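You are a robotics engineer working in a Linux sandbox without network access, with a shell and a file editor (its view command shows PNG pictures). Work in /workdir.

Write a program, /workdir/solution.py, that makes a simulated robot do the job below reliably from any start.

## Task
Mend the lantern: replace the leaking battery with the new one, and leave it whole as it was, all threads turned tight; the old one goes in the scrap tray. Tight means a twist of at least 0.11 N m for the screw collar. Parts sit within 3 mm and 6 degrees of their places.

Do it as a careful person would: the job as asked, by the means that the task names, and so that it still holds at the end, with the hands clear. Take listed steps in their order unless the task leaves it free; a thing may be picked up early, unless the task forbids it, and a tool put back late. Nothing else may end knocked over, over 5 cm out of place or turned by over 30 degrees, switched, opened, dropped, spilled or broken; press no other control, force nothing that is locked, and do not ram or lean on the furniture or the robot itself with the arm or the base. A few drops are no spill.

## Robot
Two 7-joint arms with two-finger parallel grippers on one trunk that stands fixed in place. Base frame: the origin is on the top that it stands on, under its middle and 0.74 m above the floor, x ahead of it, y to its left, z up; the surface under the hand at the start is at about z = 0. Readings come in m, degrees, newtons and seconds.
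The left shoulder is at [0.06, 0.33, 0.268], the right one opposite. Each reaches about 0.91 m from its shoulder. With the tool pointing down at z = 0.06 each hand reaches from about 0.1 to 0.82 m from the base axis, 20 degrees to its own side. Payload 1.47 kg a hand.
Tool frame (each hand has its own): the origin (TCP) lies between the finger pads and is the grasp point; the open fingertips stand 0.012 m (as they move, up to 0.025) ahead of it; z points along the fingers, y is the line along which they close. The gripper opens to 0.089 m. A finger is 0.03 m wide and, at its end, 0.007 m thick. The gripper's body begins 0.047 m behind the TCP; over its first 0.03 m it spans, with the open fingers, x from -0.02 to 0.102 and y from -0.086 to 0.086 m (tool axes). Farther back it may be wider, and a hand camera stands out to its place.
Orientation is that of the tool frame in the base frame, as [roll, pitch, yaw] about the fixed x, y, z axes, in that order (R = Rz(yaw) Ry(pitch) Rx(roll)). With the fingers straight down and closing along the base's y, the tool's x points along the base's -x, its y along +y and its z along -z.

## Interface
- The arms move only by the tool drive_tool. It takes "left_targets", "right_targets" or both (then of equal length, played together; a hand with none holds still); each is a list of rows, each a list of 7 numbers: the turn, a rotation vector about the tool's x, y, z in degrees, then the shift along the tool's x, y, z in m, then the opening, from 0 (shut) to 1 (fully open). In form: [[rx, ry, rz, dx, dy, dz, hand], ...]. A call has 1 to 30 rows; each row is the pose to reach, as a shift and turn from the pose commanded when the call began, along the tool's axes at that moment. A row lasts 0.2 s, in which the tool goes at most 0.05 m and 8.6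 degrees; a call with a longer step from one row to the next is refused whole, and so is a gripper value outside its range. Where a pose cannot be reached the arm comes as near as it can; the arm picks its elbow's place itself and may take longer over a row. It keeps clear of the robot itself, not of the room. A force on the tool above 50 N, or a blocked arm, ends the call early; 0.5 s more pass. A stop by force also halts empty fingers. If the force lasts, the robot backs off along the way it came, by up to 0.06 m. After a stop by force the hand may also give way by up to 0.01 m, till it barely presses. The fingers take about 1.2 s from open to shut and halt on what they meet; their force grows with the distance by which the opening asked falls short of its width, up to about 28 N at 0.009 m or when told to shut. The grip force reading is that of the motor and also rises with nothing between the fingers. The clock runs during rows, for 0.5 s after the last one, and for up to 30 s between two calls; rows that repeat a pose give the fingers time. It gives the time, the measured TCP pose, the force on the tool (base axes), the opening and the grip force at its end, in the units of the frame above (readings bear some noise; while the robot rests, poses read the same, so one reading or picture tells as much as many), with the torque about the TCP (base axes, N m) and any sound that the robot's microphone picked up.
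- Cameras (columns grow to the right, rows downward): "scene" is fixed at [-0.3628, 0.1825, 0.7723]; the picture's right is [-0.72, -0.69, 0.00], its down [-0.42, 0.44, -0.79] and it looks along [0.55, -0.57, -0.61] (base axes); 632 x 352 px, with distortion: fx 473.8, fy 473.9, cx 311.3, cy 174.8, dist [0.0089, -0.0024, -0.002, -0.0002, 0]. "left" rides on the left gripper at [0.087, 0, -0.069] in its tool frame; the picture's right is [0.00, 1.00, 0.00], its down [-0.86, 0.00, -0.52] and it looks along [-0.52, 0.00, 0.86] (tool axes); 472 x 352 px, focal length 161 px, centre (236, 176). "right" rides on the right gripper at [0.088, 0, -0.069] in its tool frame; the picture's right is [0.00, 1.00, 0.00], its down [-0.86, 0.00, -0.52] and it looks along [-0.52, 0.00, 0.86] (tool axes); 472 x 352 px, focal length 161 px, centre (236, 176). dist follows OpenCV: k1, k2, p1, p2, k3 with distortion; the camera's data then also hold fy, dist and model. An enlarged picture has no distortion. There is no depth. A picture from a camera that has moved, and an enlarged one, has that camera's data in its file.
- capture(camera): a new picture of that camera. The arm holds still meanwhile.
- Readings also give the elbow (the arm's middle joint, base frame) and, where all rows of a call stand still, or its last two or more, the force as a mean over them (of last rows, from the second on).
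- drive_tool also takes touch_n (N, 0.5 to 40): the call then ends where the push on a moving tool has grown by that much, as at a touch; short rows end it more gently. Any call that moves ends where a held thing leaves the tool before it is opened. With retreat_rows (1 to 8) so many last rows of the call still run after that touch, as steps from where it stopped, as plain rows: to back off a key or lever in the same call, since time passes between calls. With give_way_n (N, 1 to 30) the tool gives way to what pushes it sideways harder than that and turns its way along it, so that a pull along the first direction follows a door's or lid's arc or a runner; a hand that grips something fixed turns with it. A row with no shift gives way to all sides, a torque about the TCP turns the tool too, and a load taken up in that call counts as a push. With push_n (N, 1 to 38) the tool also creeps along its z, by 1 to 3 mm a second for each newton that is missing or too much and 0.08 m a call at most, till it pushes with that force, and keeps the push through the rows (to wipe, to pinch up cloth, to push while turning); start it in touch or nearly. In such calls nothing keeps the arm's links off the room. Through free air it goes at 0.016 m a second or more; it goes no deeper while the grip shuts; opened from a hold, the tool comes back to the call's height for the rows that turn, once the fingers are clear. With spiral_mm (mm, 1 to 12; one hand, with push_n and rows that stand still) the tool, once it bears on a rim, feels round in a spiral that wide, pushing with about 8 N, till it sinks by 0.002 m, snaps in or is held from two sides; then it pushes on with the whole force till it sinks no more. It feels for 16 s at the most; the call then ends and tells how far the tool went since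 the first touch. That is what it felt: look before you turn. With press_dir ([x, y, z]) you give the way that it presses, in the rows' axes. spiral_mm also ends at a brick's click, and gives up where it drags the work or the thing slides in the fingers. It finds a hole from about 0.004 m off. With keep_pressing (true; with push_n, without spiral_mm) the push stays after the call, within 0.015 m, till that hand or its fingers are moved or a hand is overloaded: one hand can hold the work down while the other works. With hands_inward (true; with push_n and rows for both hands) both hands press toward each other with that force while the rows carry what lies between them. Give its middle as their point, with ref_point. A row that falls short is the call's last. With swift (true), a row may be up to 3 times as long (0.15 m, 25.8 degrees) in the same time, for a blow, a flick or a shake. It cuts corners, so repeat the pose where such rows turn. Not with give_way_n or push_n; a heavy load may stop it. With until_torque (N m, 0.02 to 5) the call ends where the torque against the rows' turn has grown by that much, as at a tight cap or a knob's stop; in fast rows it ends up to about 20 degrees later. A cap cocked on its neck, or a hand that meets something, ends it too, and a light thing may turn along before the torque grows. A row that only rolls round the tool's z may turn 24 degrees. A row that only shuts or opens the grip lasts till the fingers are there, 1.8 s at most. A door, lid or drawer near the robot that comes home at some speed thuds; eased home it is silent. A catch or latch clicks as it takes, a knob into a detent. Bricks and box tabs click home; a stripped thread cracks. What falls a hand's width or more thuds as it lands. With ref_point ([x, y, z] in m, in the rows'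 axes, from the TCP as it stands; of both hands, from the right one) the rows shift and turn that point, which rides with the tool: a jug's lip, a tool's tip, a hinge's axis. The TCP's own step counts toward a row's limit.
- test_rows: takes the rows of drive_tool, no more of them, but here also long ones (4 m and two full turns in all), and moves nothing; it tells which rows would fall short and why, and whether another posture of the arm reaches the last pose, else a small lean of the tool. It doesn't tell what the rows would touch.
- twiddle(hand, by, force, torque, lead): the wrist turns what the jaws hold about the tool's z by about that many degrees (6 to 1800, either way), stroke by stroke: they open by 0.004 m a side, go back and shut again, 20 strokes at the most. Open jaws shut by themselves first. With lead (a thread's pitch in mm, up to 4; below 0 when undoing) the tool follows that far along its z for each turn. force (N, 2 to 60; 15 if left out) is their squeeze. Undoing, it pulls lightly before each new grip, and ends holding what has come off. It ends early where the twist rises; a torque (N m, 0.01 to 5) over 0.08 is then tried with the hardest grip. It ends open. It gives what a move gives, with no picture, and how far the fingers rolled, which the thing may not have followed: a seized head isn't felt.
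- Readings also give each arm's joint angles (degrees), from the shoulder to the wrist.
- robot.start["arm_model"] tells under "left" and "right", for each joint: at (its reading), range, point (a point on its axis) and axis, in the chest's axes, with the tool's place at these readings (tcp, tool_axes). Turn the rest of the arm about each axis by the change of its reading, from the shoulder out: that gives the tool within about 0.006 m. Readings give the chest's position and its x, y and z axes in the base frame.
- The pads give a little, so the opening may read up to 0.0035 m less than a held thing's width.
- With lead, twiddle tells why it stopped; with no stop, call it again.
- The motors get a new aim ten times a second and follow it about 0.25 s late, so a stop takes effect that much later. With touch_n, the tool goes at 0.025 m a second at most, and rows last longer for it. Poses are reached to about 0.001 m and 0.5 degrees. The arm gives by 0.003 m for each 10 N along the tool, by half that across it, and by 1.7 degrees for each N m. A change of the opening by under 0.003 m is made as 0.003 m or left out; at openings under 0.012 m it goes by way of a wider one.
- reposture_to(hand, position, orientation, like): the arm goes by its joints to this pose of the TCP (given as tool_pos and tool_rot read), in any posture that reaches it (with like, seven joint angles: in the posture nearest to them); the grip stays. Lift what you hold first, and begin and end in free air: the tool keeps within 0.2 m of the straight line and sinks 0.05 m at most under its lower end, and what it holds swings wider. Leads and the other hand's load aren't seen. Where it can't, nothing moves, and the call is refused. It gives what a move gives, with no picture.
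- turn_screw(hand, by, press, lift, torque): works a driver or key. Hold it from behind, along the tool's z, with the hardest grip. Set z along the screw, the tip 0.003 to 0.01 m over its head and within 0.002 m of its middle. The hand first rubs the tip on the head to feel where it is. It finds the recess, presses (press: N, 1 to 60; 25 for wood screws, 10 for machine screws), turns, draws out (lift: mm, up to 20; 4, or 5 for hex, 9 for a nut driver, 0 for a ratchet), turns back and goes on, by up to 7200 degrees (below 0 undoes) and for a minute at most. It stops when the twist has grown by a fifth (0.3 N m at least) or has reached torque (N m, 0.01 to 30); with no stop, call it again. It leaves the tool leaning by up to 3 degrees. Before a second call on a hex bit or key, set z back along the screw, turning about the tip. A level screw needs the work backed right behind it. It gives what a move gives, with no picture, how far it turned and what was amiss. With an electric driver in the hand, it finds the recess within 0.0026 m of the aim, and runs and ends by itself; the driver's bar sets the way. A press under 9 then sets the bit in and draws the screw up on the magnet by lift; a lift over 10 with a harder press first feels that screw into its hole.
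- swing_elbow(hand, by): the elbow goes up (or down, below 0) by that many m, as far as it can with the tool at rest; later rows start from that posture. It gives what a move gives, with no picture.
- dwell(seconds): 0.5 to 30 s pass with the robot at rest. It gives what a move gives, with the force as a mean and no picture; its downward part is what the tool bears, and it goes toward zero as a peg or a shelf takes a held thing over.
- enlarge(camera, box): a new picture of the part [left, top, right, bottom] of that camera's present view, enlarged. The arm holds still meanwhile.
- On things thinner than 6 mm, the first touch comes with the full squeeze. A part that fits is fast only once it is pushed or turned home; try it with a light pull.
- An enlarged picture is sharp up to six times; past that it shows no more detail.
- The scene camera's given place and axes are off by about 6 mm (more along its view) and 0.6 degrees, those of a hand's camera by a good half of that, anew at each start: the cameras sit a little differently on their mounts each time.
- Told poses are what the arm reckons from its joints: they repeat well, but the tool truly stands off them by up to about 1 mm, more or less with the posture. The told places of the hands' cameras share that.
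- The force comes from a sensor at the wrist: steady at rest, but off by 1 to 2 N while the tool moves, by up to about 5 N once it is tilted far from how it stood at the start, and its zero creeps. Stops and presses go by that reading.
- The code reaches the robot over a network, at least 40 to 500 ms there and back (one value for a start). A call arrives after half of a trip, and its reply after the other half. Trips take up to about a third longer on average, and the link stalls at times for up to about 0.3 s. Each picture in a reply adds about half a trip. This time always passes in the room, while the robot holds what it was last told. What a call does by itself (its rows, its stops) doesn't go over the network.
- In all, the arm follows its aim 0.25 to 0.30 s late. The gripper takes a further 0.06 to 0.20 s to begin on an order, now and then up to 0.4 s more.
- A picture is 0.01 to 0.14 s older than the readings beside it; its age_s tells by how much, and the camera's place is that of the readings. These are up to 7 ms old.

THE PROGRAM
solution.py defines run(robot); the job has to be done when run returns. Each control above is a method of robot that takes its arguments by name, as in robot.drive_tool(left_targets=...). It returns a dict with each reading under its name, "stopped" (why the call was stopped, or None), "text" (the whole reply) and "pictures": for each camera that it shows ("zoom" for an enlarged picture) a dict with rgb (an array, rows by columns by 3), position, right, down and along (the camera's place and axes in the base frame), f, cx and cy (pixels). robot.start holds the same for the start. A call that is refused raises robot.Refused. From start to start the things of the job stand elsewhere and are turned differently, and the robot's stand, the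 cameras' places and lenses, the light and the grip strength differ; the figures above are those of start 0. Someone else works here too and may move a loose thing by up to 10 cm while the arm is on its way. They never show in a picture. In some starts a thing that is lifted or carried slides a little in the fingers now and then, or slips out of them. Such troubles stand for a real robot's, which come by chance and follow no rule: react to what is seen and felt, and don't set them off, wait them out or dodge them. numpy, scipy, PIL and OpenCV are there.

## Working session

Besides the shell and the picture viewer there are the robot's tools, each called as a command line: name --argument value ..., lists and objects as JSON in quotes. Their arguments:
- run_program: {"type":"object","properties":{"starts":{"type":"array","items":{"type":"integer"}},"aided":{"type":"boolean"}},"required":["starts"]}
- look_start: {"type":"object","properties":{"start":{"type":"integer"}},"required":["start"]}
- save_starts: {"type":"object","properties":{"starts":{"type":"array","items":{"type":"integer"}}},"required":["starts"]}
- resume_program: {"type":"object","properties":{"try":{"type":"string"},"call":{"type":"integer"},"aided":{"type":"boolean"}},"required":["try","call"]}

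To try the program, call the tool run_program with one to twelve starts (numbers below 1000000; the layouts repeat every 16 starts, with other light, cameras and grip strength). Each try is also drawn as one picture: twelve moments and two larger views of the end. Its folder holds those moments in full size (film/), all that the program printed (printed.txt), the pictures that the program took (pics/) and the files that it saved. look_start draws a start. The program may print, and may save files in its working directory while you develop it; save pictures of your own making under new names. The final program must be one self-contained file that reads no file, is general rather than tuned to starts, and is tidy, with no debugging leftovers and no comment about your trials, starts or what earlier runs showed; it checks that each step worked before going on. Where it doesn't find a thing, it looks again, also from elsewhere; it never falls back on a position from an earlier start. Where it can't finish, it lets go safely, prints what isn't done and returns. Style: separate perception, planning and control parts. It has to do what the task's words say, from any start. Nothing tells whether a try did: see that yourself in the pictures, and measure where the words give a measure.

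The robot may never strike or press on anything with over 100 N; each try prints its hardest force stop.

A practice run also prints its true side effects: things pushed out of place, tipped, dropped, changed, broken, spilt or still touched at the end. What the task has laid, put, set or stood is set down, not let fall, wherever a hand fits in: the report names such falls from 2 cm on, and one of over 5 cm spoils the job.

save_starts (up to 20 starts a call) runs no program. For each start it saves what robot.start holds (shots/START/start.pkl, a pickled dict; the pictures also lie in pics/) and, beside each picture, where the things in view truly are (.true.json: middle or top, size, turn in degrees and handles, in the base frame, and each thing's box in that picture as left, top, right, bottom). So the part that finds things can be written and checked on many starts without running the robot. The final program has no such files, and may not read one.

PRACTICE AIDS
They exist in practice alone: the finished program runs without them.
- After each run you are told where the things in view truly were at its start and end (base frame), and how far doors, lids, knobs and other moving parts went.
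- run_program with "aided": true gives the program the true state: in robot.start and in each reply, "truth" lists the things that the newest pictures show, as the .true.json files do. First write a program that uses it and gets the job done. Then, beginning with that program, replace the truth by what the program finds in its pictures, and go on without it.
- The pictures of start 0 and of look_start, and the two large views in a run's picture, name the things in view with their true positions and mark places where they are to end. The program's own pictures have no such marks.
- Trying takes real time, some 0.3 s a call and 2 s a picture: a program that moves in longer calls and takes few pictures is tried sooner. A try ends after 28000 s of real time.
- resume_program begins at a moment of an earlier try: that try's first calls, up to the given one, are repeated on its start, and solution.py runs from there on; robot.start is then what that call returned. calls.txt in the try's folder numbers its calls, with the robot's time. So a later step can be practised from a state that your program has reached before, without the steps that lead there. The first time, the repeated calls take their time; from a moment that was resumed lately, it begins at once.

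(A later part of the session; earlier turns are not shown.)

run_program --starts '[0,1,2,3,4,5,7,8,11,12,13,14]' --aided true

```text
start 0: the program ran to its end; ended at 862 s after 478 calls; force stops 0; side effects: none; picture: runs/021_start0/film.png
truly, at the start (base frame, m): lantern base middle [0.295, -0.372, 0.026], turned -124.0 degrees; new battery middle [0.159, -0.344, 0.031], turned 20.0 degrees; lamp unit middle [0.295, -0.372, 0.082], turned -124.0 degrees; reflector middle [0.295, -0.372, 0.081], turned -124.0 degrees; lantern globe middle [0.295, -0.372, 0.094], turned -124.0 degrees; screw collar middle [0.295, -0.372, 0.057], turned -124.0 degrees; lantern hood middle [0.295, -0.372, 0.134], turned -124.0 degrees; scrap tray top [0.012, -0.524, 0.004], turned 75.0 degrees; lantern leaflet middle [0.495, -0.44, 0.133], turned -89.0 degrees; peg tub middle [0.265, -0.21, 0.02], turned -86.0 degrees; teal t-shirt middle [0.177, 0.13, 0.022], its own corners (two of the hem, then the upper outer ends) [[0.126, 0.107, 0.003], [0.181, 0.136, 0.002], [0.209, 0.068, 0.001], [0.133, 0.245, 0.002]], the middle of its top edge [0.222, 0.165, 0.002], 22% lying open; clothes peg middle [0.135, -0.11, 0.008], turned 22.0 degrees
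truly, at the end (base frame, m): lantern base middle [0.295, -0.373, 0.026], turned -126.0 degrees; lamp unit middle [0.295, -0.373, 0.082], turned -126.0 degrees; reflector middle [0.295, -0.373, 0.081], turned -126.0 degrees; lantern globe middle [0.296, -0.373, 0.094], turned -127.0 degrees; screw collar middle [0.295, -0.373, 0.057], turned -83.0 degrees; lantern hood middle [0.296, -0.373, 0.134], turned -127.0 degrees; leaking battery middle [0.012, -0.523, 0.035], turned 147.0 degrees; scrap tray top [0.012, -0.524, 0.004], turned 75.0 degrees; lantern leaflet middle [0.495, -0.44, 0.133], turned -89.0 degrees; peg tub middle [0.265, -0.21, 0.02], turned -86.0 degrees; teal t-shirt middle [0.177, 0.13, 0.022], its own corners (two of the hem, then the upper outer ends) [[0.126, 0.107, 0.003], [0.181, 0.136, 0.002], [0.209, 0.068, 0.001], [0.133, 0.245, 0.002]], the middle of its top edge [0.222, 0.165, 0.002], 22% lying open
truly, parts that move: brown carton left top flap turns from 90 (shut) to 0 (open) degrees: 0 at the start, 0 to 0 on the way, 0 at the end; brown carton left wall turns from 90 (shut) to 0 (open) degrees: 2 at the start, 2 to 2 on the way, 2 at the end
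[478] ['INJECT drop new battery 0.29 height 0.062', 'the new battery has slipped out', 'The lantern is mended.']

start 1: the program ran to its end; ended at 1596 s after 1111 calls; force stops 0; side effects: scrap tray tipped; scrap tray was pushed out of place; picture: runs/021_start1/film.png
truly, at the start (base frame, m): lantern base middle [0.203, -0.407, 0.026], turned -134.0 degrees; new battery middle [0.063, -0.495, 0.031], turned 86.0 degrees; lamp unit middle [0.203, -0.407, 0.082], turned -134.0 degrees; reflector middle [0.203, -0.407, 0.081], turned -134.0 degrees; lantern globe middle [0.203, -0.407, 0.094], turned -134.0 degrees; screw collar middle [0.203, -0.407, 0.057], turned -134.0 degrees; lantern hood middle [0.203, -0.407, 0.134], turned -134.0 degrees; scrap tray top [0.18, -0.573, 0.004], turned -125.0 degrees; torch box middle [0.045, -0.77, 0.019], turned -2.0 degrees; cell box middle [0.18, -0.77, 0.012], turned 5.0 degrees; candle box middle [0.05, -0.86, 0.015], turned 2.0 degrees; night lamp box middle [0.19, -0.86, 0.02], turned -4.0 degrees; scrap tray middle [0.18, -0.573, 0.015], turned -125.0 degrees; lantern leaflet middle [0.48, -0.353, 0.133], turned -87.0 degrees; peg tub middle [0.265, -0.21, 0.02], turned -86.0 degrees; adaptor box middle [0.295, -0.89, 0.02], turned -86.0 degrees
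truly, at the end (base frame, m): lantern base middle [0.203, -0.406, 0.026], turned -136.0 degrees; lamp unit middle [0.203, -0.407, 0.082], turned -136.0 degrees; reflector middle [0.203, -0.407, 0.081], turned -136.0 degrees; lantern globe middle [0.203, -0.407, 0.094], turned -136.0 degrees; screw collar middle [0.203, -0.406, 0.057], turned -114.0 degrees; lantern hood middle [0.203, -0.407, 0.134], turned -136.0 degrees; scrap tray top [0.336, -0.186, 0.031], turned 93.0 degrees; lantern leaflet middle [0.498, -0.348, 0.133], turned -90.0 degrees; scrap tray middle [0.334, -0.187, 0.02], turned 93.0 degrees; peg tub middle [0.242, -0.213, 0.02], turned -85.0 degrees; teal t-shirt middle [0.177, 0.13, 0.022], its own corners (two of the hem, then the upper outer ends) [[0.126, 0.107, 0.003], [0.181, 0.136, 0.002], [0.209, 0.068, 0.001], [0.133, 0.245, 0.002]], the middle of its top edge [0.222, 0.165, 0.002], 22% lying open
truly, parts that move: brown carton left wall turns from 90 (shut) to 0 (open) degrees: 2 at the start, 2 to 2 on the way, 2 at the end; brown carton left bottom flap turns from 90 (shut) to 0 (open) degrees: 0 at the start, 0 to 0 on the way, 0 at the end; brown carton left top flap turns from 90 (shut) to 0 (open) degrees: 0 at the start, 0 to 0 on the way, 0 at the end; brown carton front top flap turns from 90 (shut) to 0 (open) degrees: 0 at the start, 0 to 0 on the way, 0 at the end
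[1111] ['INJECT drop leaking battery 0.76 height 0.071', 'the leaking battery has slipped out', 'INJECT drop new battery 0.79 height 0.071', 'the new battery has slipped out', 'the new battery has slipped out', 'Given up: the leaking battery cannot be found.', 'Not done: the leaking battery is not in the scrap tray.']

start 2: the program ran to its end; ended at 723 s after 395 calls; force stops 0; side effects: none; picture: runs/021_start2/film.png
truly, at the start (base frame, m): lantern base middle [0.298, 0.323, 0.026], turned 129.0 degrees; lamp unit middle [0.298, 0.323, 0.082], turned 129.0 degrees; reflector middle [0.298, 0.323, 0.081], turned 129.0 degrees; lantern globe middle [0.298, 0.323, 0.094], turned 129.0 degrees; screw collar middle [0.298, 0.323, 0.057], turned 129.0 degrees; lantern hood middle [0.298, 0.323, 0.134], turned 129.0 degrees; clothes peg middle [0.315, 0.05, 0.008], turned 160.0 degrees; clothes peg middle [0.215, 0.06, 0.008], turned -158.0 degrees; torch box middle [0.305, 0.72, 0.019], turned 178.0 degrees; scrap tray middle [0.163, 0.465, 0.015], turned -171.0 degrees; teal t-shirt middle [0.173, -0.18, 0.022], its own corners (two of the hem, then the upper outer ends) [[0.223, -0.157, 0.003], [0.169, -0.186, 0.002], [0.141, -0.118, 0.001], [0.217, -0.295, 0.002]], the middle of its top edge [0.128, -0.215, 0.002], 22% lying open; peg tub middle [0.085, 0.16, 0.02], turned 94.0 degrees
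truly, at the end (base frame, m): lantern base middle [0.299, 0.323, 0.026], turned 123.0 degrees; new battery middle [0.299, 0.323, 0.039], turned 114.0 degrees; lamp unit middle [0.299, 0.323, 0.082], turned 123.0 degrees; seal ring middle [0.299, 0.323, 0.059], turned 123.0 degrees; reflector middle [0.298, 0.323, 0.081], turned 124.0 degrees; lantern globe middle [0.299, 0.323, 0.094], turned 128.0 degrees; screw collar middle [0.299, 0.323, 0.057], turned 147.0 degrees; lantern hood middle [0.299, 0.323, 0.134], turned 128.0 degrees; leaking battery middle [0.161, 0.46, 0.035], turned -177.0 degrees; scrap tray top [0.163, 0.465, 0.004], turned -171.0 degrees; teal t-shirt middle [0.173, -0.18, 0.022], its own corners (two of the hem, then the upper outer ends) [[0.223, -0.157, 0.003], [0.169, -0.186, 0.002], [0.141, -0.118, 0.001], [0.217, -0.295, 0.002]], the middle of its top edge [0.128, -0.215, 0.002], 22% lying open; scrap tray middle [0.163, 0.465, 0.015], turned -171.0 degrees; clothes peg middle [0.315, 0.05, 0.008], turned 160.0 degrees
truly, parts that move: brown carton left top flap turns from 90 (shut) to 0 (open) degrees: 0 at the start, 0 to 0 on the way, 0 at the end; brown carton left wall turns from 90 (shut) to 0 (open) degrees: 2 at the start, 2 to 2 on the way, 2 at the end
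[395] ['INJECT drop top 0.94 height 0.146', 'the top has slipped out', 'the new battery has moved', 'The lantern is mended.']

start 3: the program ran to its end; ended at 712 s after 368 calls; force stops 0; side effects: none; picture: runs/021_start3/film.png
truly, at the start (base frame, m): lantern base middle [0.201, 0.382, 0.026], turned 75.0 degrees; new battery middle [0.143, 0.485, 0.031], turned 149.0 degrees; lamp unit middle [0.201, 0.382, 0.082], turned 75.0 degrees; reflector middle [0.201, 0.382, 0.081], turned 75.0 degrees; lantern globe middle [0.201, 0.382, 0.094], turned 75.0 degrees; screw collar middle [0.201, 0.382, 0.057], turned 75.0 degrees; lantern hood middle [0.201, 0.382, 0.134], turned 75.0 degrees; scrap tray top [0.338, 0.544, 0.004], turned -86.0 degrees; adaptor box middle [0.055, 0.84, 0.02], turned 94.0 degrees; cell box middle [0.17, 0.72, 0.012], turned -175.0 degrees; night lamp box middle [0.16, 0.81, 0.02], turned 176.0 degrees; clothes peg middle [0.315, 0.05, 0.008], turned 160.0 degrees; torch box middle [0.305, 0.72, 0.019], turned 178.0 degrees; carton leaflet middle [-0.154, 0.93, 0.133], turned 90.0 degrees; candle box middle [0.3, 0.81, 0.015], turned -178.0 degrees; clothes peg middle [0.215, 0.06, 0.008], turned -158.0 degrees
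truly, at the end (base frame, m): lantern base middle [0.201, 0.382, 0.026], turned 72.0 degrees; lamp unit middle [0.201, 0.382, 0.082], turned 67.0 degrees; seal ring middle [0.201, 0.382, 0.059], turned 71.0 degrees; reflector middle [0.2, 0.382, 0.081], turned 71.0 degrees; lantern globe middle [0.201, 0.381, 0.094], turned 77.0 degrees; screw collar middle [0.201, 0.382, 0.057], turned 103.0 degrees; lantern hood middle [0.201, 0.381, 0.134], turned 77.0 degrees; leaking battery middle [0.334, 0.543, 0.035], turned 91.0 degrees; scrap tray top [0.338, 0.544, 0.004], turned -86.0 degrees; scrap tray middle [0.338, 0.544, 0.015], turned -86.0 degrees; teal t-shirt middle [0.173, -0.18, 0.022], its own corners (two of the hem, then the upper outer ends) [[0.224, -0.157, 0.003], [0.169, -0.186, 0.002], [0.141, -0.118, 0.001], [0.217, -0.295, 0.002]], the middle of its top edge [0.128, -0.215, 0.002], 22% lying open; clothes peg middle [0.315, 0.05, 0.008], turned 160.0 degrees
truly, parts that move: brown carton left top flap turns from 90 (shut) to 0 (open) degrees: 0 at the start, 0 to 0 on the way, 0 at the end; brown carton front top flap turns from 90 (shut) to 0 (open) degrees: 0 at the start, 0 to 0 on the way, 0 at the end
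[368] ['INJECT drop top 0.83 height 0.146', 'the top has slipped out', 'The lantern is mended.']

start 4: the program ran to its end; ended at 1000 s after 562 calls; force stops 0; side effects: none; picture: runs/021_start4/film.png
truly, at the start (base frame, m): lantern base middle [0.204, -0.385, 0.026], turned -74.0 degrees; new battery middle [0.245, -0.546, 0.031], turned -164.0 degrees; lamp unit middle [0.204, -0.385, 0.082], turned -74.0 degrees; reflector middle [0.204, -0.385, 0.081], turned -74.0 degrees; lantern globe middle [0.204, -0.385, 0.094], turned -74.0 degrees; screw collar middle [0.204, -0.385, 0.057], turned -74.0 degrees; lantern hood middle [0.204, -0.385, 0.134], turned -74.0 degrees; scrap tray top [0.065, -0.619, 0.004], turned -177.0 degrees; torch box middle [0.045, -0.77, 0.019], turned -2.0 degrees; cell box middle [0.18, -0.77, 0.012], turned 5.0 degrees; scrap tray middle [0.065, -0.619, 0.015], turned -177.0 degrees; candle box middle [0.05, -0.86, 0.015], turned 2.0 degrees; night lamp box middle [0.19, -0.86, 0.02], turned -4.0 degrees; peg tub middle [0.265, -0.21, 0.02], turned -86.0 degrees; adaptor box middle [0.295, -0.89, 0.02], turned -86.0 degrees; brown carton left wall middle [0.11, -1.03, 0.008], turned to 2.0 degrees (shut 90.0, open 0.0)
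truly, at the end (base frame, m): lantern base middle [0.203, -0.386, 0.026], turned -79.0 degrees; lamp unit middle [0.203, -0.386, 0.082], turned -77.0 degrees; reflector middle [0.203, -0.386, 0.081], turned -77.0 degrees; lantern globe middle [0.203, -0.386, 0.094], turned -79.0 degrees; screw collar middle [0.203, -0.386, 0.057], turned -32.0 degrees; lantern hood middle [0.203, -0.386, 0.134], turned -79.0 degrees; leaking battery middle [0.066, -0.616, 0.02], turned 1.0 degrees; scrap tray top [0.065, -0.62, 0.004], turned -177.0 degrees; lantern leaflet middle [0.438, -0.376, 0.133], turned -87.0 degrees; peg tub middle [0.265, -0.21, 0.02], turned -86.0 degrees; teal t-shirt middle [0.177, 0.13, 0.022], its own corners (two of the hem, then the upper outer ends) [[0.126, 0.107, 0.003], [0.181, 0.136, 0.002], [0.209, 0.068, 0.001], [0.133, 0.245, 0.002]], the middle of its top edge [0.222, 0.165, 0.002], 22% lying open
truly, parts that move: brown carton left wall turns from 90 (shut) to 0 (open) degrees: 2 at the start, 2 to 2 on the way, 2 at the end; brown carton left bottom flap turns from 90 (shut) to 0 (open) degrees: 0 at the start, 0 to 0 on the way, 0 at the end
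[562] ['INJECT drop leaking battery 0.52 height 0.071', 'the leaking battery has slipped out', 'the scrap tray has moved', 'the scrap tray is not where it was', 'the hand was stopped while going up', 'INJECT drop new battery 0.27 height 0.096', 'the new battery has slipped out', 'The lantern is mended.']

start 5: the program ran to its end; ended at 519 s after 380 calls; force stops 5, the hardest at 58 N; side effects: none; picture: runs/021_start5/film.png
truly, at the start (base frame, m): lantern base middle [0.217, 0.301, 0.026], turned 114.0 degrees; new battery middle [0.285, 0.427, 0.031], turned 90.0 degrees; lamp unit middle [0.217, 0.301, 0.082], turned 114.0 degrees; reflector middle [0.217, 0.301, 0.081], turned 114.0 degrees; lantern globe middle [0.217, 0.301, 0.094], turned 114.0 degrees; screw collar middle [0.217, 0.301, 0.057], turned 114.0 degrees; lantern hood middle [0.217, 0.301, 0.134], turned 114.0 degrees; scrap tray top [0.184, 0.507, 0.004], turned 176.0 degrees; clothes peg middle [0.315, 0.05, 0.008], turned 160.0 degrees; cell box middle [0.17, 0.72, 0.012], turned -175.0 degrees; clothes peg middle [0.215, 0.06, 0.008], turned -158.0 degrees; night lamp box middle [0.16, 0.81, 0.02], turned 176.0 degrees; torch box middle [0.305, 0.72, 0.019], turned 178.0 degrees; candle box middle [0.3, 0.81, 0.015], turned -178.0 degrees; adaptor box middle [0.055, 0.84, 0.02], turned 94.0 degrees; scrap tray middle [0.184, 0.507, 0.015], turned 176.0 degrees
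truly, at the end (base frame, m): lantern base middle [0.214, 0.307, 0.026], turned 113.0 degrees; new battery middle [0.285, 0.427, 0.031], turned 90.0 degrees; lamp unit middle [0.213, 0.307, 0.082], turned 100.0 degrees; reflector middle [0.214, 0.307, 0.081], turned 95.0 degrees; lantern globe middle [0.213, 0.307, 0.094], turned 94.0 degrees; screw collar middle [0.214, 0.307, 0.063], turned 133.0 degrees; lantern hood middle [0.213, 0.307, 0.134], turned 92.0 degrees; scrap tray top [0.184, 0.507, 0.004], turned 176.0 degrees; teal t-shirt middle [0.173, -0.18, 0.022], its own corners (two of the hem, then the upper outer ends) [[0.224, -0.157, 0.003], [0.169, -0.186, 0.002], [0.141, -0.118, 0.001], [0.217, -0.295, 0.002]], the middle of its top edge [0.128, -0.215, 0.002], 22% lying open; scrap tray middle [0.184, 0.507, 0.015], turned 176.0 degrees; clothes peg middle [0.315, 0.05, 0.008], turned 160.0 degrees
truly, parts that move: brown carton left top flap turns from 90 (shut) to 0 (open) degrees: 0 at the start, 0 to 0 on the way, 0 at the end
[380] ['INJECT drop top 0.42 height 0.146', 'the top has slipped out', 'Given up: the top cannot be found.', 'Not done: the leaking battery is not in the scrap tray; the new battery is not in the lant']

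start 7: the program ran to its end; ended at 581 s after 415 calls; force stops 0; side effects: none; picture: runs/021_start7/film.png
truly, at the start (base frame, m): lantern base middle [0.32, 0.479, 0.026], turned 81.0 degrees; screw collar middle [0.32, 0.479, 0.057], turned 81.0 degrees; lantern hood middle [0.32, 0.479, 0.134], turned 81.0 degrees; clothes peg middle [0.315, 0.05, 0.008], turned 160.0 degrees; clothes peg middle [0.215, 0.06, 0.008], turned -158.0 degrees; torch box middle [0.305, 0.72, 0.019], turned 178.0 degrees; teal t-shirt middle [0.173, -0.18, 0.022], its own corners (two of the hem, then the upper outer ends) [[0.223, -0.157, 0.003], [0.169, -0.186, 0.002], [0.141, -0.118, 0.001], [0.217, -0.295, 0.002]], the middle of its top edge [0.128, -0.215, 0.002], 22% lying open
truly, at the end (base frame, m): lantern base middle [0.321, 0.479, 0.026], turned 81.0 degrees; new battery middle [0.241, 0.348, 0.031], turned 6.0 degrees; lamp unit middle [0.285, 0.333, 0.019], turned 66.0 degrees; seal ring middle [0.298, 0.326, 0.025], turned 63.0 degrees; reflector middle [0.282, 0.335, 0.019], turned 66.0 degrees; lantern globe middle [0.352, 0.309, 0.031], turned 48.0 degrees; screw collar middle [0.352, 0.309, 0.014], turned 71.0 degrees; lantern hood middle [0.352, 0.309, 0.071], turned 48.0 degrees; leaking battery middle [0.321, 0.479, 0.039], turned 81.0 degrees; teal t-shirt middle [0.173, -0.18, 0.022], its own corners (two of the hem, then the upper outer ends) [[0.223, -0.157, 0.003], [0.169, -0.186, 0.002], [0.141, -0.118, 0.001], [0.217, -0.295, 0.002]], the middle of its top edge [0.128, -0.215, 0.002], 22% lying open; scrap tray middle [0.167, 0.462, 0.015], turned -171.0 degrees; clothes peg middle [0.315, 0.05, 0.008], turned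 160.0 degrees
truly, parts that move: brown carton left top flap turns from 90 (shut) to 0 (open) degrees: 0 at the start, 0 to 0 on the way, 0 at the end
[412] ['INJECT drop lamp unit 0.68 height 0.106', 'the lamp unit has slipped out', 'Given up: the lamp unit cannot be found.', 'Not done: the leaking battery is not in the scrap tray; the new battery is not in the lant']

start 8: the program ran to its end; ended at 516 s after 367 calls; force stops 0; side effects: none; picture: runs/021_start8/film.png
truly, at the start (base frame, m): lantern base middle [0.235, 0.305, 0.026], turned 67.0 degrees; new battery middle [0.296, 0.431, 0.031], turned -36.0 degrees; lamp unit middle [0.235, 0.305, 0.082], turned 67.0 degrees; reflector middle [0.235, 0.305, 0.081], turned 67.0 degrees; lantern globe middle [0.235, 0.305, 0.094], turned 67.0 degrees; screw collar middle [0.235, 0.305, 0.057], turned 67.0 degrees; lantern hood middle [0.235, 0.305, 0.134], turned 67.0 degrees; clothes peg middle [0.315, 0.05, 0.008], turned 160.0 degrees; clothes peg middle [0.215, 0.06, 0.008], turned -158.0 degrees; torch box middle [0.305, 0.72, 0.019], turned 178.0 degrees; teal t-shirt middle [0.173, -0.18, 0.022], its own corners (two of the hem, then the upper outer ends) [[0.224, -0.157, 0.003], [0.169, -0.186, 0.002], [0.141, -0.118, 0.001], [0.217, -0.295, 0.002]], the middle of its top edge [0.128, -0.215, 0.002], 22% lying open; peg tub middle [0.085, 0.16, 0.02], turned 94.0 degrees; candle box middle [0.3, 0.81, 0.015], turned -178.0 degrees
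truly, at the end (base frame, m): lantern base middle [0.235, 0.305, 0.026], turned 68.0 degrees; new battery middle [0.296, 0.431, 0.031], turned -36.0 degrees; lamp unit middle [0.234, 0.305, 0.082], turned 68.0 degrees; seal ring middle [0.234, 0.305, 0.059], turned 68.0 degrees; reflector middle [0.234, 0.305, 0.081], turned 68.0 degrees; lantern globe middle [0.351, 0.144, 0.027], turned 17.0 degrees; screw collar middle [0.353, 0.134, 0.029], turned 15.0 degrees; lantern hood middle [0.36, 0.105, 0.03], turned 17.0 degrees; teal t-shirt middle [0.173, -0.18, 0.022], its own corners (two of the hem, then the upper outer ends) [[0.224, -0.157, 0.003], [0.169, -0.186, 0.002], [0.141, -0.118, 0.001], [0.217, -0.295, 0.002]], the middle of its top edge [0.128, -0.215, 0.002], 22% lying open; scrap tray middle [0.167, 0.457, 0.015], turned 89.0 degrees; clothes peg middle [0.315, 0.05, 0.008], turned 160.0 degrees
truly, parts that move: brown carton left top flap turns from 90 (shut) to 0 (open) degrees: 0 at the start, 0 to 0 on the way, 0 at the end; brown carton left wall turns from 90 (shut) to 0 (open) degrees: 2 at the start, 2 to 2 on the way, 2 at the end
[367] ['INJECT drop top 0.67 height 0.146', 'the top has slipped out', 'Given up: the top cannot be found.', 'Not done: the leaking battery is not in the scrap tray; the new battery is not in the lant']

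start 11: the program ran to its end; ended at 410 s after 238 calls; force stops 0; side effects: none; picture: runs/021_start11/film.png
truly, at the start (base frame, m): lantern base middle [0.054, 0.497, 0.026], turned 41.0 degrees; new battery middle [0.175, 0.465, 0.031], turned 31.0 degrees; lamp unit middle [0.054, 0.497, 0.082], turned 41.0 degrees; reflector middle [0.054, 0.497, 0.081], turned 41.0 degrees; lantern globe middle [0.054, 0.497, 0.094], turned 41.0 degrees; screw collar middle [0.054, 0.497, 0.057], turned 41.0 degrees; lantern hood middle [0.054, 0.497, 0.134], turned 41.0 degrees; scrap tray top [0.299, 0.395, 0.004], turned 109.0 degrees; adaptor box middle [0.055, 0.84, 0.02], turned 94.0 degrees; cell box middle [0.17, 0.72, 0.012], turned -175.0 degrees; night lamp box middle [0.16, 0.81, 0.02], turned 176.0 degrees; clothes peg middle [0.315, 0.05, 0.008], turned 160.0 degrees; torch box middle [0.305, 0.72, 0.019], turned 178.0 degrees; carton leaflet middle [-0.154, 0.93, 0.133], turned 90.0 degrees; candle box middle [0.3, 0.81, 0.015], turned -178.0 degrees; brown carton left top flap middle [0.155, 0.98, 0.008], turned to 0.0 degrees (shut 90.0, open 0.0)
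truly, at the end (base frame, m): lantern base middle [0.054, 0.497, 0.026], turned 42.0 degrees; new battery middle [0.119, 0.552, 0.017], turned -140.0 degrees; lamp unit middle [0.295, 0.556, 0.03], turned -7.0 degrees; seal ring middle [0.295, 0.556, 0.007], turned -8.0 degrees; reflector middle [0.296, 0.556, 0.029], turned -8.0 degrees; lantern globe middle [0.168, 0.564, 0.031], turned 16.0 degrees; screw collar middle [0.169, 0.565, 0.014], turned 42.0 degrees; lantern hood middle [0.168, 0.564, 0.071], turned 16.0 degrees; leaking battery middle [0.296, 0.394, 0.02], turned -75.0 degrees; scrap tray top [0.3, 0.395, 0.004], turned 109.0 degrees; scrap tray middle [0.3, 0.395, 0.015], turned 109.0 degrees; teal t-shirt middle [0.173, -0.18, 0.022], its own corners (two of the hem, then the upper outer ends) [[0.224, -0.157, 0.003], [0.169, -0.186, 0.002], [0.141, -0.118, 0.001], [0.217, -0.295, 0.002]], the middle of its top edge [0.128, -0.215, 0.002], 22% lying open; clothes peg middle [0.315, 0.05, 0.008], turned 160.0 degrees
truly, parts that move: brown carton left top flap turns from 90 (shut) to 0 (open) degrees: 0 at the start, 0 to 0 on the way, 0 at the end; brown carton front top flap turns from 90 (shut) to 0 (open) degrees: 0 at the start, 0 to 0 on the way, 0 at the end
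[238] ['INJECT drop leaking battery 0.63 height 0.096', 'the leaking battery has slipped out', 'INJECT drop new battery 0.59 height 0.071', 'the new battery has slipped out', 'Given up: the new battery lies out of reach.', 'Not done: the new battery is not in the lantern; the lamp unit is not in the lantern; the ']

start 12: the program ran to its end; ended at 888 s after 468 calls; force stops 0; side effects: none; picture: runs/021_start12/film.png
truly, at the start (base frame, m): lantern base middle [0.258, -0.384, 0.026], turned -153.0 degrees; new battery middle [0.091, -0.605, 0.031], turned 107.0 degrees; lamp unit middle [0.258, -0.384, 0.082], turned -153.0 degrees; reflector middle [0.258, -0.384, 0.081], turned -153.0 degrees; lantern globe middle [0.258, -0.384, 0.094], turned -153.0 degrees; screw collar middle [0.258, -0.384, 0.057], turned -153.0 degrees; lantern hood middle [0.258, -0.384, 0.134], turned -153.0 degrees; scrap tray top [0.024, -0.464, 0.004], turned -121.0 degrees; lantern leaflet middle [0.481, -0.432, 0.133], turned -95.0 degrees; peg tub middle [0.265, -0.21, 0.02], turned -86.0 degrees
truly, at the end (base frame, m): lantern base middle [0.258, -0.384, 0.026], turned -156.0 degrees; lamp unit middle [0.258, -0.384, 0.082], turned -156.0 degrees; reflector middle [0.258, -0.384, 0.081], turned -156.0 degrees; lantern globe middle [0.258, -0.384, 0.094], turned -156.0 degrees; screw collar middle [0.258, -0.384, 0.057], turned -116.0 degrees; lantern hood middle [0.258, -0.384, 0.134], turned -156.0 degrees; leaking battery middle [0.027, -0.463, 0.035], turned 116.0 degrees; scrap tray top [0.024, -0.464, 0.004], turned -121.0 degrees; lantern leaflet middle [0.481, -0.432, 0.133], turned -95.0 degrees; peg tub middle [0.265,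 -0.21, 0.02], turned -86.0 degrees; teal t-shirt middle [0.177, 0.13, 0.022], its own corners (two of the hem, then the upper outer ends) [[0.126, 0.107, 0.003], [0.181, 0.136, 0.002], [0.209, 0.068, 0.001], [0.133, 0.245, 0.002]], the middle of its top edge [0.222, 0.165, 0.002], 22% lying open
truly, parts that move: brown carton left bottom flap turns from 90 (shut) to 0 (open) degrees: 0 at the start, 0 to 0 on the way, 0 at the end
[468] ['INJECT drop new battery 0.48 height 0.106', 'the new battery has slipped out', 'the new battery has moved', 'The lantern is mended.']

start 13: the program ran to its end; ended at 701 s after 489 calls; force stops 0; side effects: none; picture: runs/021_start13/film.png
truly, at the start (base frame, m): lantern base middle [0.082, -0.5, 0.026], turned -150.0 degrees; new battery middle [0.062, -0.621, 0.031], turned -26.0 degrees; lamp unit middle [0.082, -0.5, 0.082], turned -150.0 degrees; reflector middle [0.082, -0.5, 0.081], turned -150.0 degrees; lantern globe middle [0.082, -0.5, 0.094], turned -150.0 degrees; screw collar middle [0.082, -0.5, 0.057], turned -150.0 degrees; lantern hood middle [0.082, -0.5, 0.134], turned -150.0 degrees; scrap tray top [0.243, -0.426, 0.004], turned -44.0 degrees; torch box middle [0.045, -0.77, 0.019], turned -2.0 degrees; peg tub middle [0.265, -0.21, 0.02], turned -86.0 degrees; cell box middle [0.18, -0.77, 0.012], turned 5.0 degrees; candle box middle [0.05, -0.86, 0.015], turned 2.0 degrees; night lamp box middle [0.19, -0.86, 0.02], turned -4.0 degrees; teal t-shirt middle [0.177, 0.13, 0.022], its own corners (two of the hem, then the upper outer ends) [[0.126, 0.107, 0.003], [0.181, 0.136, 0.002], [0.209, 0.068, 0.001], [0.133, 0.245, 0.002]], the middle of its top edge [0.222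, 0.165, 0.002], 22% lying open; clothes peg middle [0.135, -0.11, 0.008], turned 22.0 degrees; adaptor box middle [0.295, -0.89, 0.02], turned -86.0 degrees
truly, at the end (base frame, m): lantern base middle [0.082, -0.501, 0.026], turned -150.0 degrees; new battery middle [0.082, -0.501, 0.039], turned -19.0 degrees; lamp unit middle [0.142, -0.564, 0.03], turned -120.0 degrees; seal ring middle [0.142, -0.564, 0.007], turned -113.0 degrees; reflector middle [0.142, -0.564, 0.029], turned -121.0 degrees; lantern globe middle [0.185, -0.606, 0.031], turned -133.0 degrees; screw collar middle [0.185, -0.607, 0.014], turned -103.0 degrees; lantern hood middle [0.185, -0.606, 0.071], turned -133.0 degrees; leaking battery middle [0.242, -0.424, 0.035], turned -94.0 degrees; scrap tray top [0.243, -0.426, 0.004], turned -44.0 degrees; lantern leaflet middle [0.486, -0.436, 0.133], turned -98.0 degrees; peg tub middle [0.265, -0.21, 0.02], turned -86.0 degrees; scrap tray middle [0.243, -0.426, 0.015], turned -44.0 degrees; teal t-shirt middle [0.177, 0.13, 0.022], its own corners (two of the hem, then the upper outer ends) [[0.126, 0.107, 0.003], [0.181, 0.136, 0.002], [0.209, 0.068, 0.001], [0.133, 0.245, 0.002]], the middle of its top edge [0.222, 0.165, 0.002], 22% lying open
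truly, parts that move: brown carton left wall turns from 90 (shut) to 0 (open) degrees: 2 at the start, 2 to 2 on the way, 2 at the end; brown carton left bottom flap turns from 90 (shut) to 0 (open) degrees: 0 at the start, 0 to 0 on the way, 0 at the end
[489] ['INJECT drop lamp unit 0.60 height 0.106', 'the lamp unit has slipped out', 'the lamp unit is not where it was', 'the lamp unit is not where it was', 'the lamp unit is not where it was', 'the lamp unit is not where it was', 'the lamp unit is not where it was', 'the lamp unit is not where it was', 'the lamp unit is not where it was', 'the lamp unit is not where it was', 'the lamp unit is not where it was', 'the lamp unit is not where it was', 'the lamp unit is not where it was', 'the lamp unit is not where it was', 'the lamp unit is not where it was', 'Given up: the lamp unit is not where it was.', 'Not done: the lamp unit is not in the lantern; the top is not in the lantern; the collar i']

start 14: the program ran to its end; ended at 874 s after 446 calls; force stops 0; side effects: none; picture: runs/021_start14/film.png
truly, at the start (base frame, m): lantern base middle [0.2, 0.38, 0.026], turned 97.0 degrees; new battery middle [0.342, 0.463, 0.031], turned -178.0 degrees; lamp unit middle [0.2, 0.38, 0.082], turned 97.0 degrees; reflector middle [0.2, 0.38, 0.081], turned 97.0 degrees; lantern globe middle [0.2, 0.38, 0.094], turned 97.0 degrees; screw collar middle [0.2, 0.38, 0.057], turned 97.0 degrees; lantern hood middle [0.2, 0.38, 0.134], turned 97.0 degrees; scrap tray top [0.267, 0.602, 0.004], turned 167.0 degrees; clothes peg middle [0.315, 0.05, 0.008], turned 160.0 degrees; adaptor box middle [0.055, 0.84, 0.02], turned 94.0 degrees; night lamp box middle [0.16, 0.81, 0.02], turned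 176.0 degrees; clothes peg middle [0.215, 0.06, 0.008], turned -158.0 degrees; cell box middle [0.17, 0.72, 0.012], turned -175.0 degrees; carton leaflet middle [-0.154, 0.93, 0.133], turned 90.0 degrees; torch box middle [0.305, 0.72, 0.019], turned 178.0 degrees; candle box middle [0.3, 0.81, 0.015], turned -178.0 degrees
truly, at the end (base frame, m): lantern base middle [0.2, 0.381, 0.026], turned 92.0 degrees; new battery middle [0.2, 0.381, 0.039], turned 157.0 degrees; lamp unit middle [0.2, 0.381, 0.082], turned 93.0 degrees; seal ring middle [0.199, 0.381, 0.059], turned 93.0 degrees; reflector middle [0.199, 0.381, 0.081], turned 93.0 degrees; lantern globe middle [0.2, 0.381, 0.094], turned 93.0 degrees; screw collar middle [0.2, 0.381, 0.057], turned 116.0 degrees; lantern hood middle [0.2, 0.381, 0.134], turned 93.0 degrees; leaking battery middle [0.263, 0.624, 0.02], turned 144.0 degrees; scrap tray top [0.267, 0.626, 0.004], turned 157.0 degrees; teal t-shirt middle [0.173, -0.18, 0.022], its own corners (two of the hem, then the upper outer ends) [[0.224, -0.157, 0.003], [0.169, -0.186, 0.002], [0.141, -0.118, 0.001], [0.217, -0.295, 0.002]], the middle of its top edge [0.128, -0.215, 0.002], 22% lying open; clothes peg middle [0.315, 0.05, 0.008], turned 160.0 degrees
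truly, parts that move: brown carton left top flap turns from 90 (shut) to 0 (open) degrees: 0 at the start, 0 to 0 on the way, 0 at the end; brown carton left wall turns from 90 (shut) to 0 (open) degrees: 2 at the start, 2 to 2 on the way, 2 at the end
[446] ['INJECT drop leaking battery 0.69 height 0.071', 'the leaking battery has slipped out', 'INJECT drop new battery 0.60 height 0.071', 'the new battery has slipped out', 'The lantern is mended.']
```

```bash
cd /workdir; echo "## 1"; sed -n '/INJECT drop new/,$p' runs/021_start1/dbg.txt | grep -v "False 0.[0-4]" | cut -c1-165 | head -32; echo "## 5"; sed -n '/INJECT/,$p' runs/021_start5/dbg.txt | cut -c1-150 | head -14; echo "## 13"; sed -n '/INJECT/,$p' runs/021_start13/dbg.txt | grep -v "False 0.[0-3]"| cut -c1-150 | awk '/bring .*lamp/{f=1} f' | head -12; echo "## 4"; sed -n '/INJECT/,/INJECT drop new/p' runs/021_start4/dbg.txt | grep -v "False 0.[0-4]"| cut -c1-170 | head -30
```

```text
## 1
INJECT drop new battery 0.79 height 0.071
the new battery has slipped out; trying again
== call 207 t=373 find ['new battery']
   fell back False 0.54
   see#44 new battery False 0.56 moved [0. 0.] err [ 58.3 103.8]
   lying -123.0   see#47 new battery True 0.76 moved [-2.8  2.5] err [0.9 0.9]
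== call 227 t=394 bring ['new battery', 'lantern']
== call 227 t=394 take_lying ['new battery']
   pinches [(180, 0.03, 17, 0, 0.008), (0, 0.03, -17, 0, 0.008), (180, 0.014, 17, 0, 0.008), (0, 0.014, -17, 0, 0.008)]
   lying -121.0   see#49 new battery True 0.66 moved [ 0.4 -1.1] err [ 1.3 -0.2]
   MOVED call 237 t=420 scrap tray [ 0.177 -0.576  0.015] -> [ 0.177 -0.577  0.133] tilt 0
   MOVED call 237 t=420 leaking battery [ 0.145 -0.582  0.02 ] -> [ 0.145 -0.582  0.138] tilt 90
   MOVED call 238 t=430 scrap tray [ 0.177 -0.577  0.133] -> [ 0.077 -0.551  0.126] tilt 1
   MOVED call 238 t=430 leaking battery [ 0.145 -0.582  0.138] -> [ 0.057 -0.538  0.131] tilt 90
   held#50 1.00 change [-1.8 -0.5 -0.4] lean 90.5 err (array([-0. , -0. , -0.6]), 90)
== call 240 t=431 lay_down [None]
   MOVED call 241 t=434 scrap tray [ 0.077 -0.551  0.126] -> [ 0.081 -0.558  0.075] tilt 1
   MOVED call 241 t=434 leaking battery [ 0.057 -0.538  0.131] -> [ 0.061 -0.545  0.081] tilt 90
   MOVED call 242 t=437 scrap tray [ 0.081 -0.558  0.075] -> [ 0.081 -0.559  0.015] tilt 0
   MOVED call 242 t=437 leaking battery [ 0.061 -0.545  0.081] -> [ 0.061 -0.546  0.02 ] tilt 90
   stop t=437 drive_tool stopped in row 3 (right hand): the force on the tool changed by as much as was asked; the commanded pose now l
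   MOVED call 243 t=438 leaking battery [ 0.061 -0.546  0.02 ] -> [ 0.077 -0.538  0.02 ] tilt 90
== call 244 t=440 find ['new battery']
   fell back False 1.00
   lying -62.0   see#52 new battery True 0.92 moved [-0.3 -1.1] err [-0.2  0.1]
== call 249 t=447 bring ['new battery', 'lantern']
== call 249 t=447 take_lying ['new battery']
   pinches [(0, 0.044, -17, 0, 0.008), (0, 0.03, -17, 0, 0.008), (180, 0.03, 17, 0, 0.008), (90, 0.03, 0, np.int64(12), 0.006)]
   lying 118.0   see#54 new battery True 0.64 moved [-5.5 10.3] err [-5.6 10.3]
   text t=462 drive_tool ["right hand out of reach, approached as far as the arm can: row 1 (row 1: the arm would meet the robot's body; short by 0.013 m and 0.0 deg
   lying 118.0   see#56 new battery True 0.58 moved [-0.1  0.4] err [-5.7 10.8]
   text t=479 drive_tool ["right hand out of reach, approached as far as the arm can: row 1 (row 1: the arm would meet the robot's body; short by 0.008 m and 0.0 deg
## 5
INJECT drop top 0.42 height 0.146
the top has slipped out; trying again
== call 114 t=253 find ['top']
   fell back False 0.83
   see#21 top False 0.17 moved [0. 0.] err [ 38.9 -43.5]
   see#23 top False 0.26 moved [133.6 -73.2] err [ 38.9 -43.5]
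   see#24 top False 0.19 moved [-10.5 -14.2] err [ 38.9 -43.5]
   see#25 top False 0.28 moved [ 104. -108.] err [ 38.9 -43.5]
   see#26 top False 0.08 moved [0. 0.] err [ 38.9 -43.5]
   see#28 top False 0.33 moved [  80.  -138.5] err [ 38.9 -43.5]
   see#29 top False 0.17 moved [32.   9.1] err [ 38.9 -43.5]
   see#30 top False 0.29 moved [  40.  -106.3] err [ 38.9 -43.5]
   see#31 top False 0.08 moved [0. 0.] err [ 38.9 -43.5]
   see#33 top False 0.19 moved [ -6.5 -49.5] err [ 38.9 -43.5]
## 13
== call 223 t=405 bring ['lamp unit', 'lantern']
   plan tilt -16 bearings 30 15 height 0.106 to [ 0.082 -0.501  0.052] [-65. -23.  -0. 156.  -8.  61. -20.]
   see#47 lamp unit True 0.80 moved [0.1 0.5] err [0.1 0.1]
the lamp unit is not where it was; trying again
== call 239 t=423 find ['lamp unit']
   see#52 lamp unit True 0.79 moved [-0.1  0.1] err [-0.   0.2]
== call 242 t=426 bring ['lamp unit', 'lantern']
   plan tilt -16 bearings 30 15 height 0.106 to [ 0.082 -0.501  0.052] [-64. -23.  -2. 156.  -8.  61. -20.]
   see#53 lamp unit True 0.73 moved [-0.1 -0.3] err [-0.1 -0.1]
   see#56 lamp unit False 0.42 moved [-98. -98.] err [-0.1 -0.1]
the lamp unit is not where it was; trying again
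== call 258 t=444 find ['lamp unit']
## 4
INJECT drop leaking battery 0.52 height 0.071
the leaking battery has slipped out; trying again
== call 176 t=353 find ['leaking battery']
   fell back False 0.84
   lying 177.0   see#37 leaking battery True 0.58 moved [-1.  2.] err [ 1.5 -1.5]
== call 195 t=370 bring ['leaking battery', 'scrap tray']
== call 195 t=370 take_lying ['leaking battery']
   pinches [(0, 0.03, 30, 0, 0.008), (-90, 0.03, 0, np.int64(-12), 0.006), (90, 0.03, 0, np.int64(-12), 0.006), (0, 0.044, 30, 0, 0.008)]
   lying 177.0   see#39 leaking battery True 0.83 moved [-0.5  1.8] err [0.9 0.3]
   held#40 0.93 change [ 0.8  0.2 -1.1] lean 90.9 err (array([ 0.7, -1.2, -1.5]), 91)
the scrap tray has moved; trying again
== call 211 t=397 bring ['leaking battery', 'scrap tray']
   held#42 0.92 change [ 0.3 -0.1  0.2] lean 91.0 err (array([ 0.2, -0.9, -1.7]), 90)
the scrap tray is not where it was; trying again
== call 217 t=404 find ['scrap tray']
== call 226 t=412 bring ['leaking battery', None]
   held#47 0.82 change [-0.8 -0.9 -3.8] lean 90.2 err (array([-1.3,  0.4, -4.1]), 90)
== call 230 t=421 lay_down [None]
the hand was stopped while going up; trying again
== call 235 t=433 find ['scrap tray']
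   fell back False 0.82
== call 239 t=440 find ['leaking battery']
   fell back False 0.82
   lying 24.0   see#50 leaking battery True 0.90 moved [1.4 3.7] err [-0.7  0.9]
== call 245 t=448 bring ['leaking battery', 'scrap tray']
== call 245 t=448 take_lying ['leaking battery']
   pinches [(0, 0.03, 0, 0, 0.008), (180, 0.03, 0, 0, 0.008), (0, 0.044, 0, 0, 0.008), (90, 0.03, 0, np.int64(0), 0.006)]
   lying 24.0   see#52 leaking battery True 0.91 moved [-0.2 -0.6] err [-0.9  0.3]
   held#53 0.98 change [-0.2  1.4 -1.1] lean 89.7 err (array([ 0.3, -0.5,  0.1]), 90)
== call 261 t=475 lay_down [None]
```

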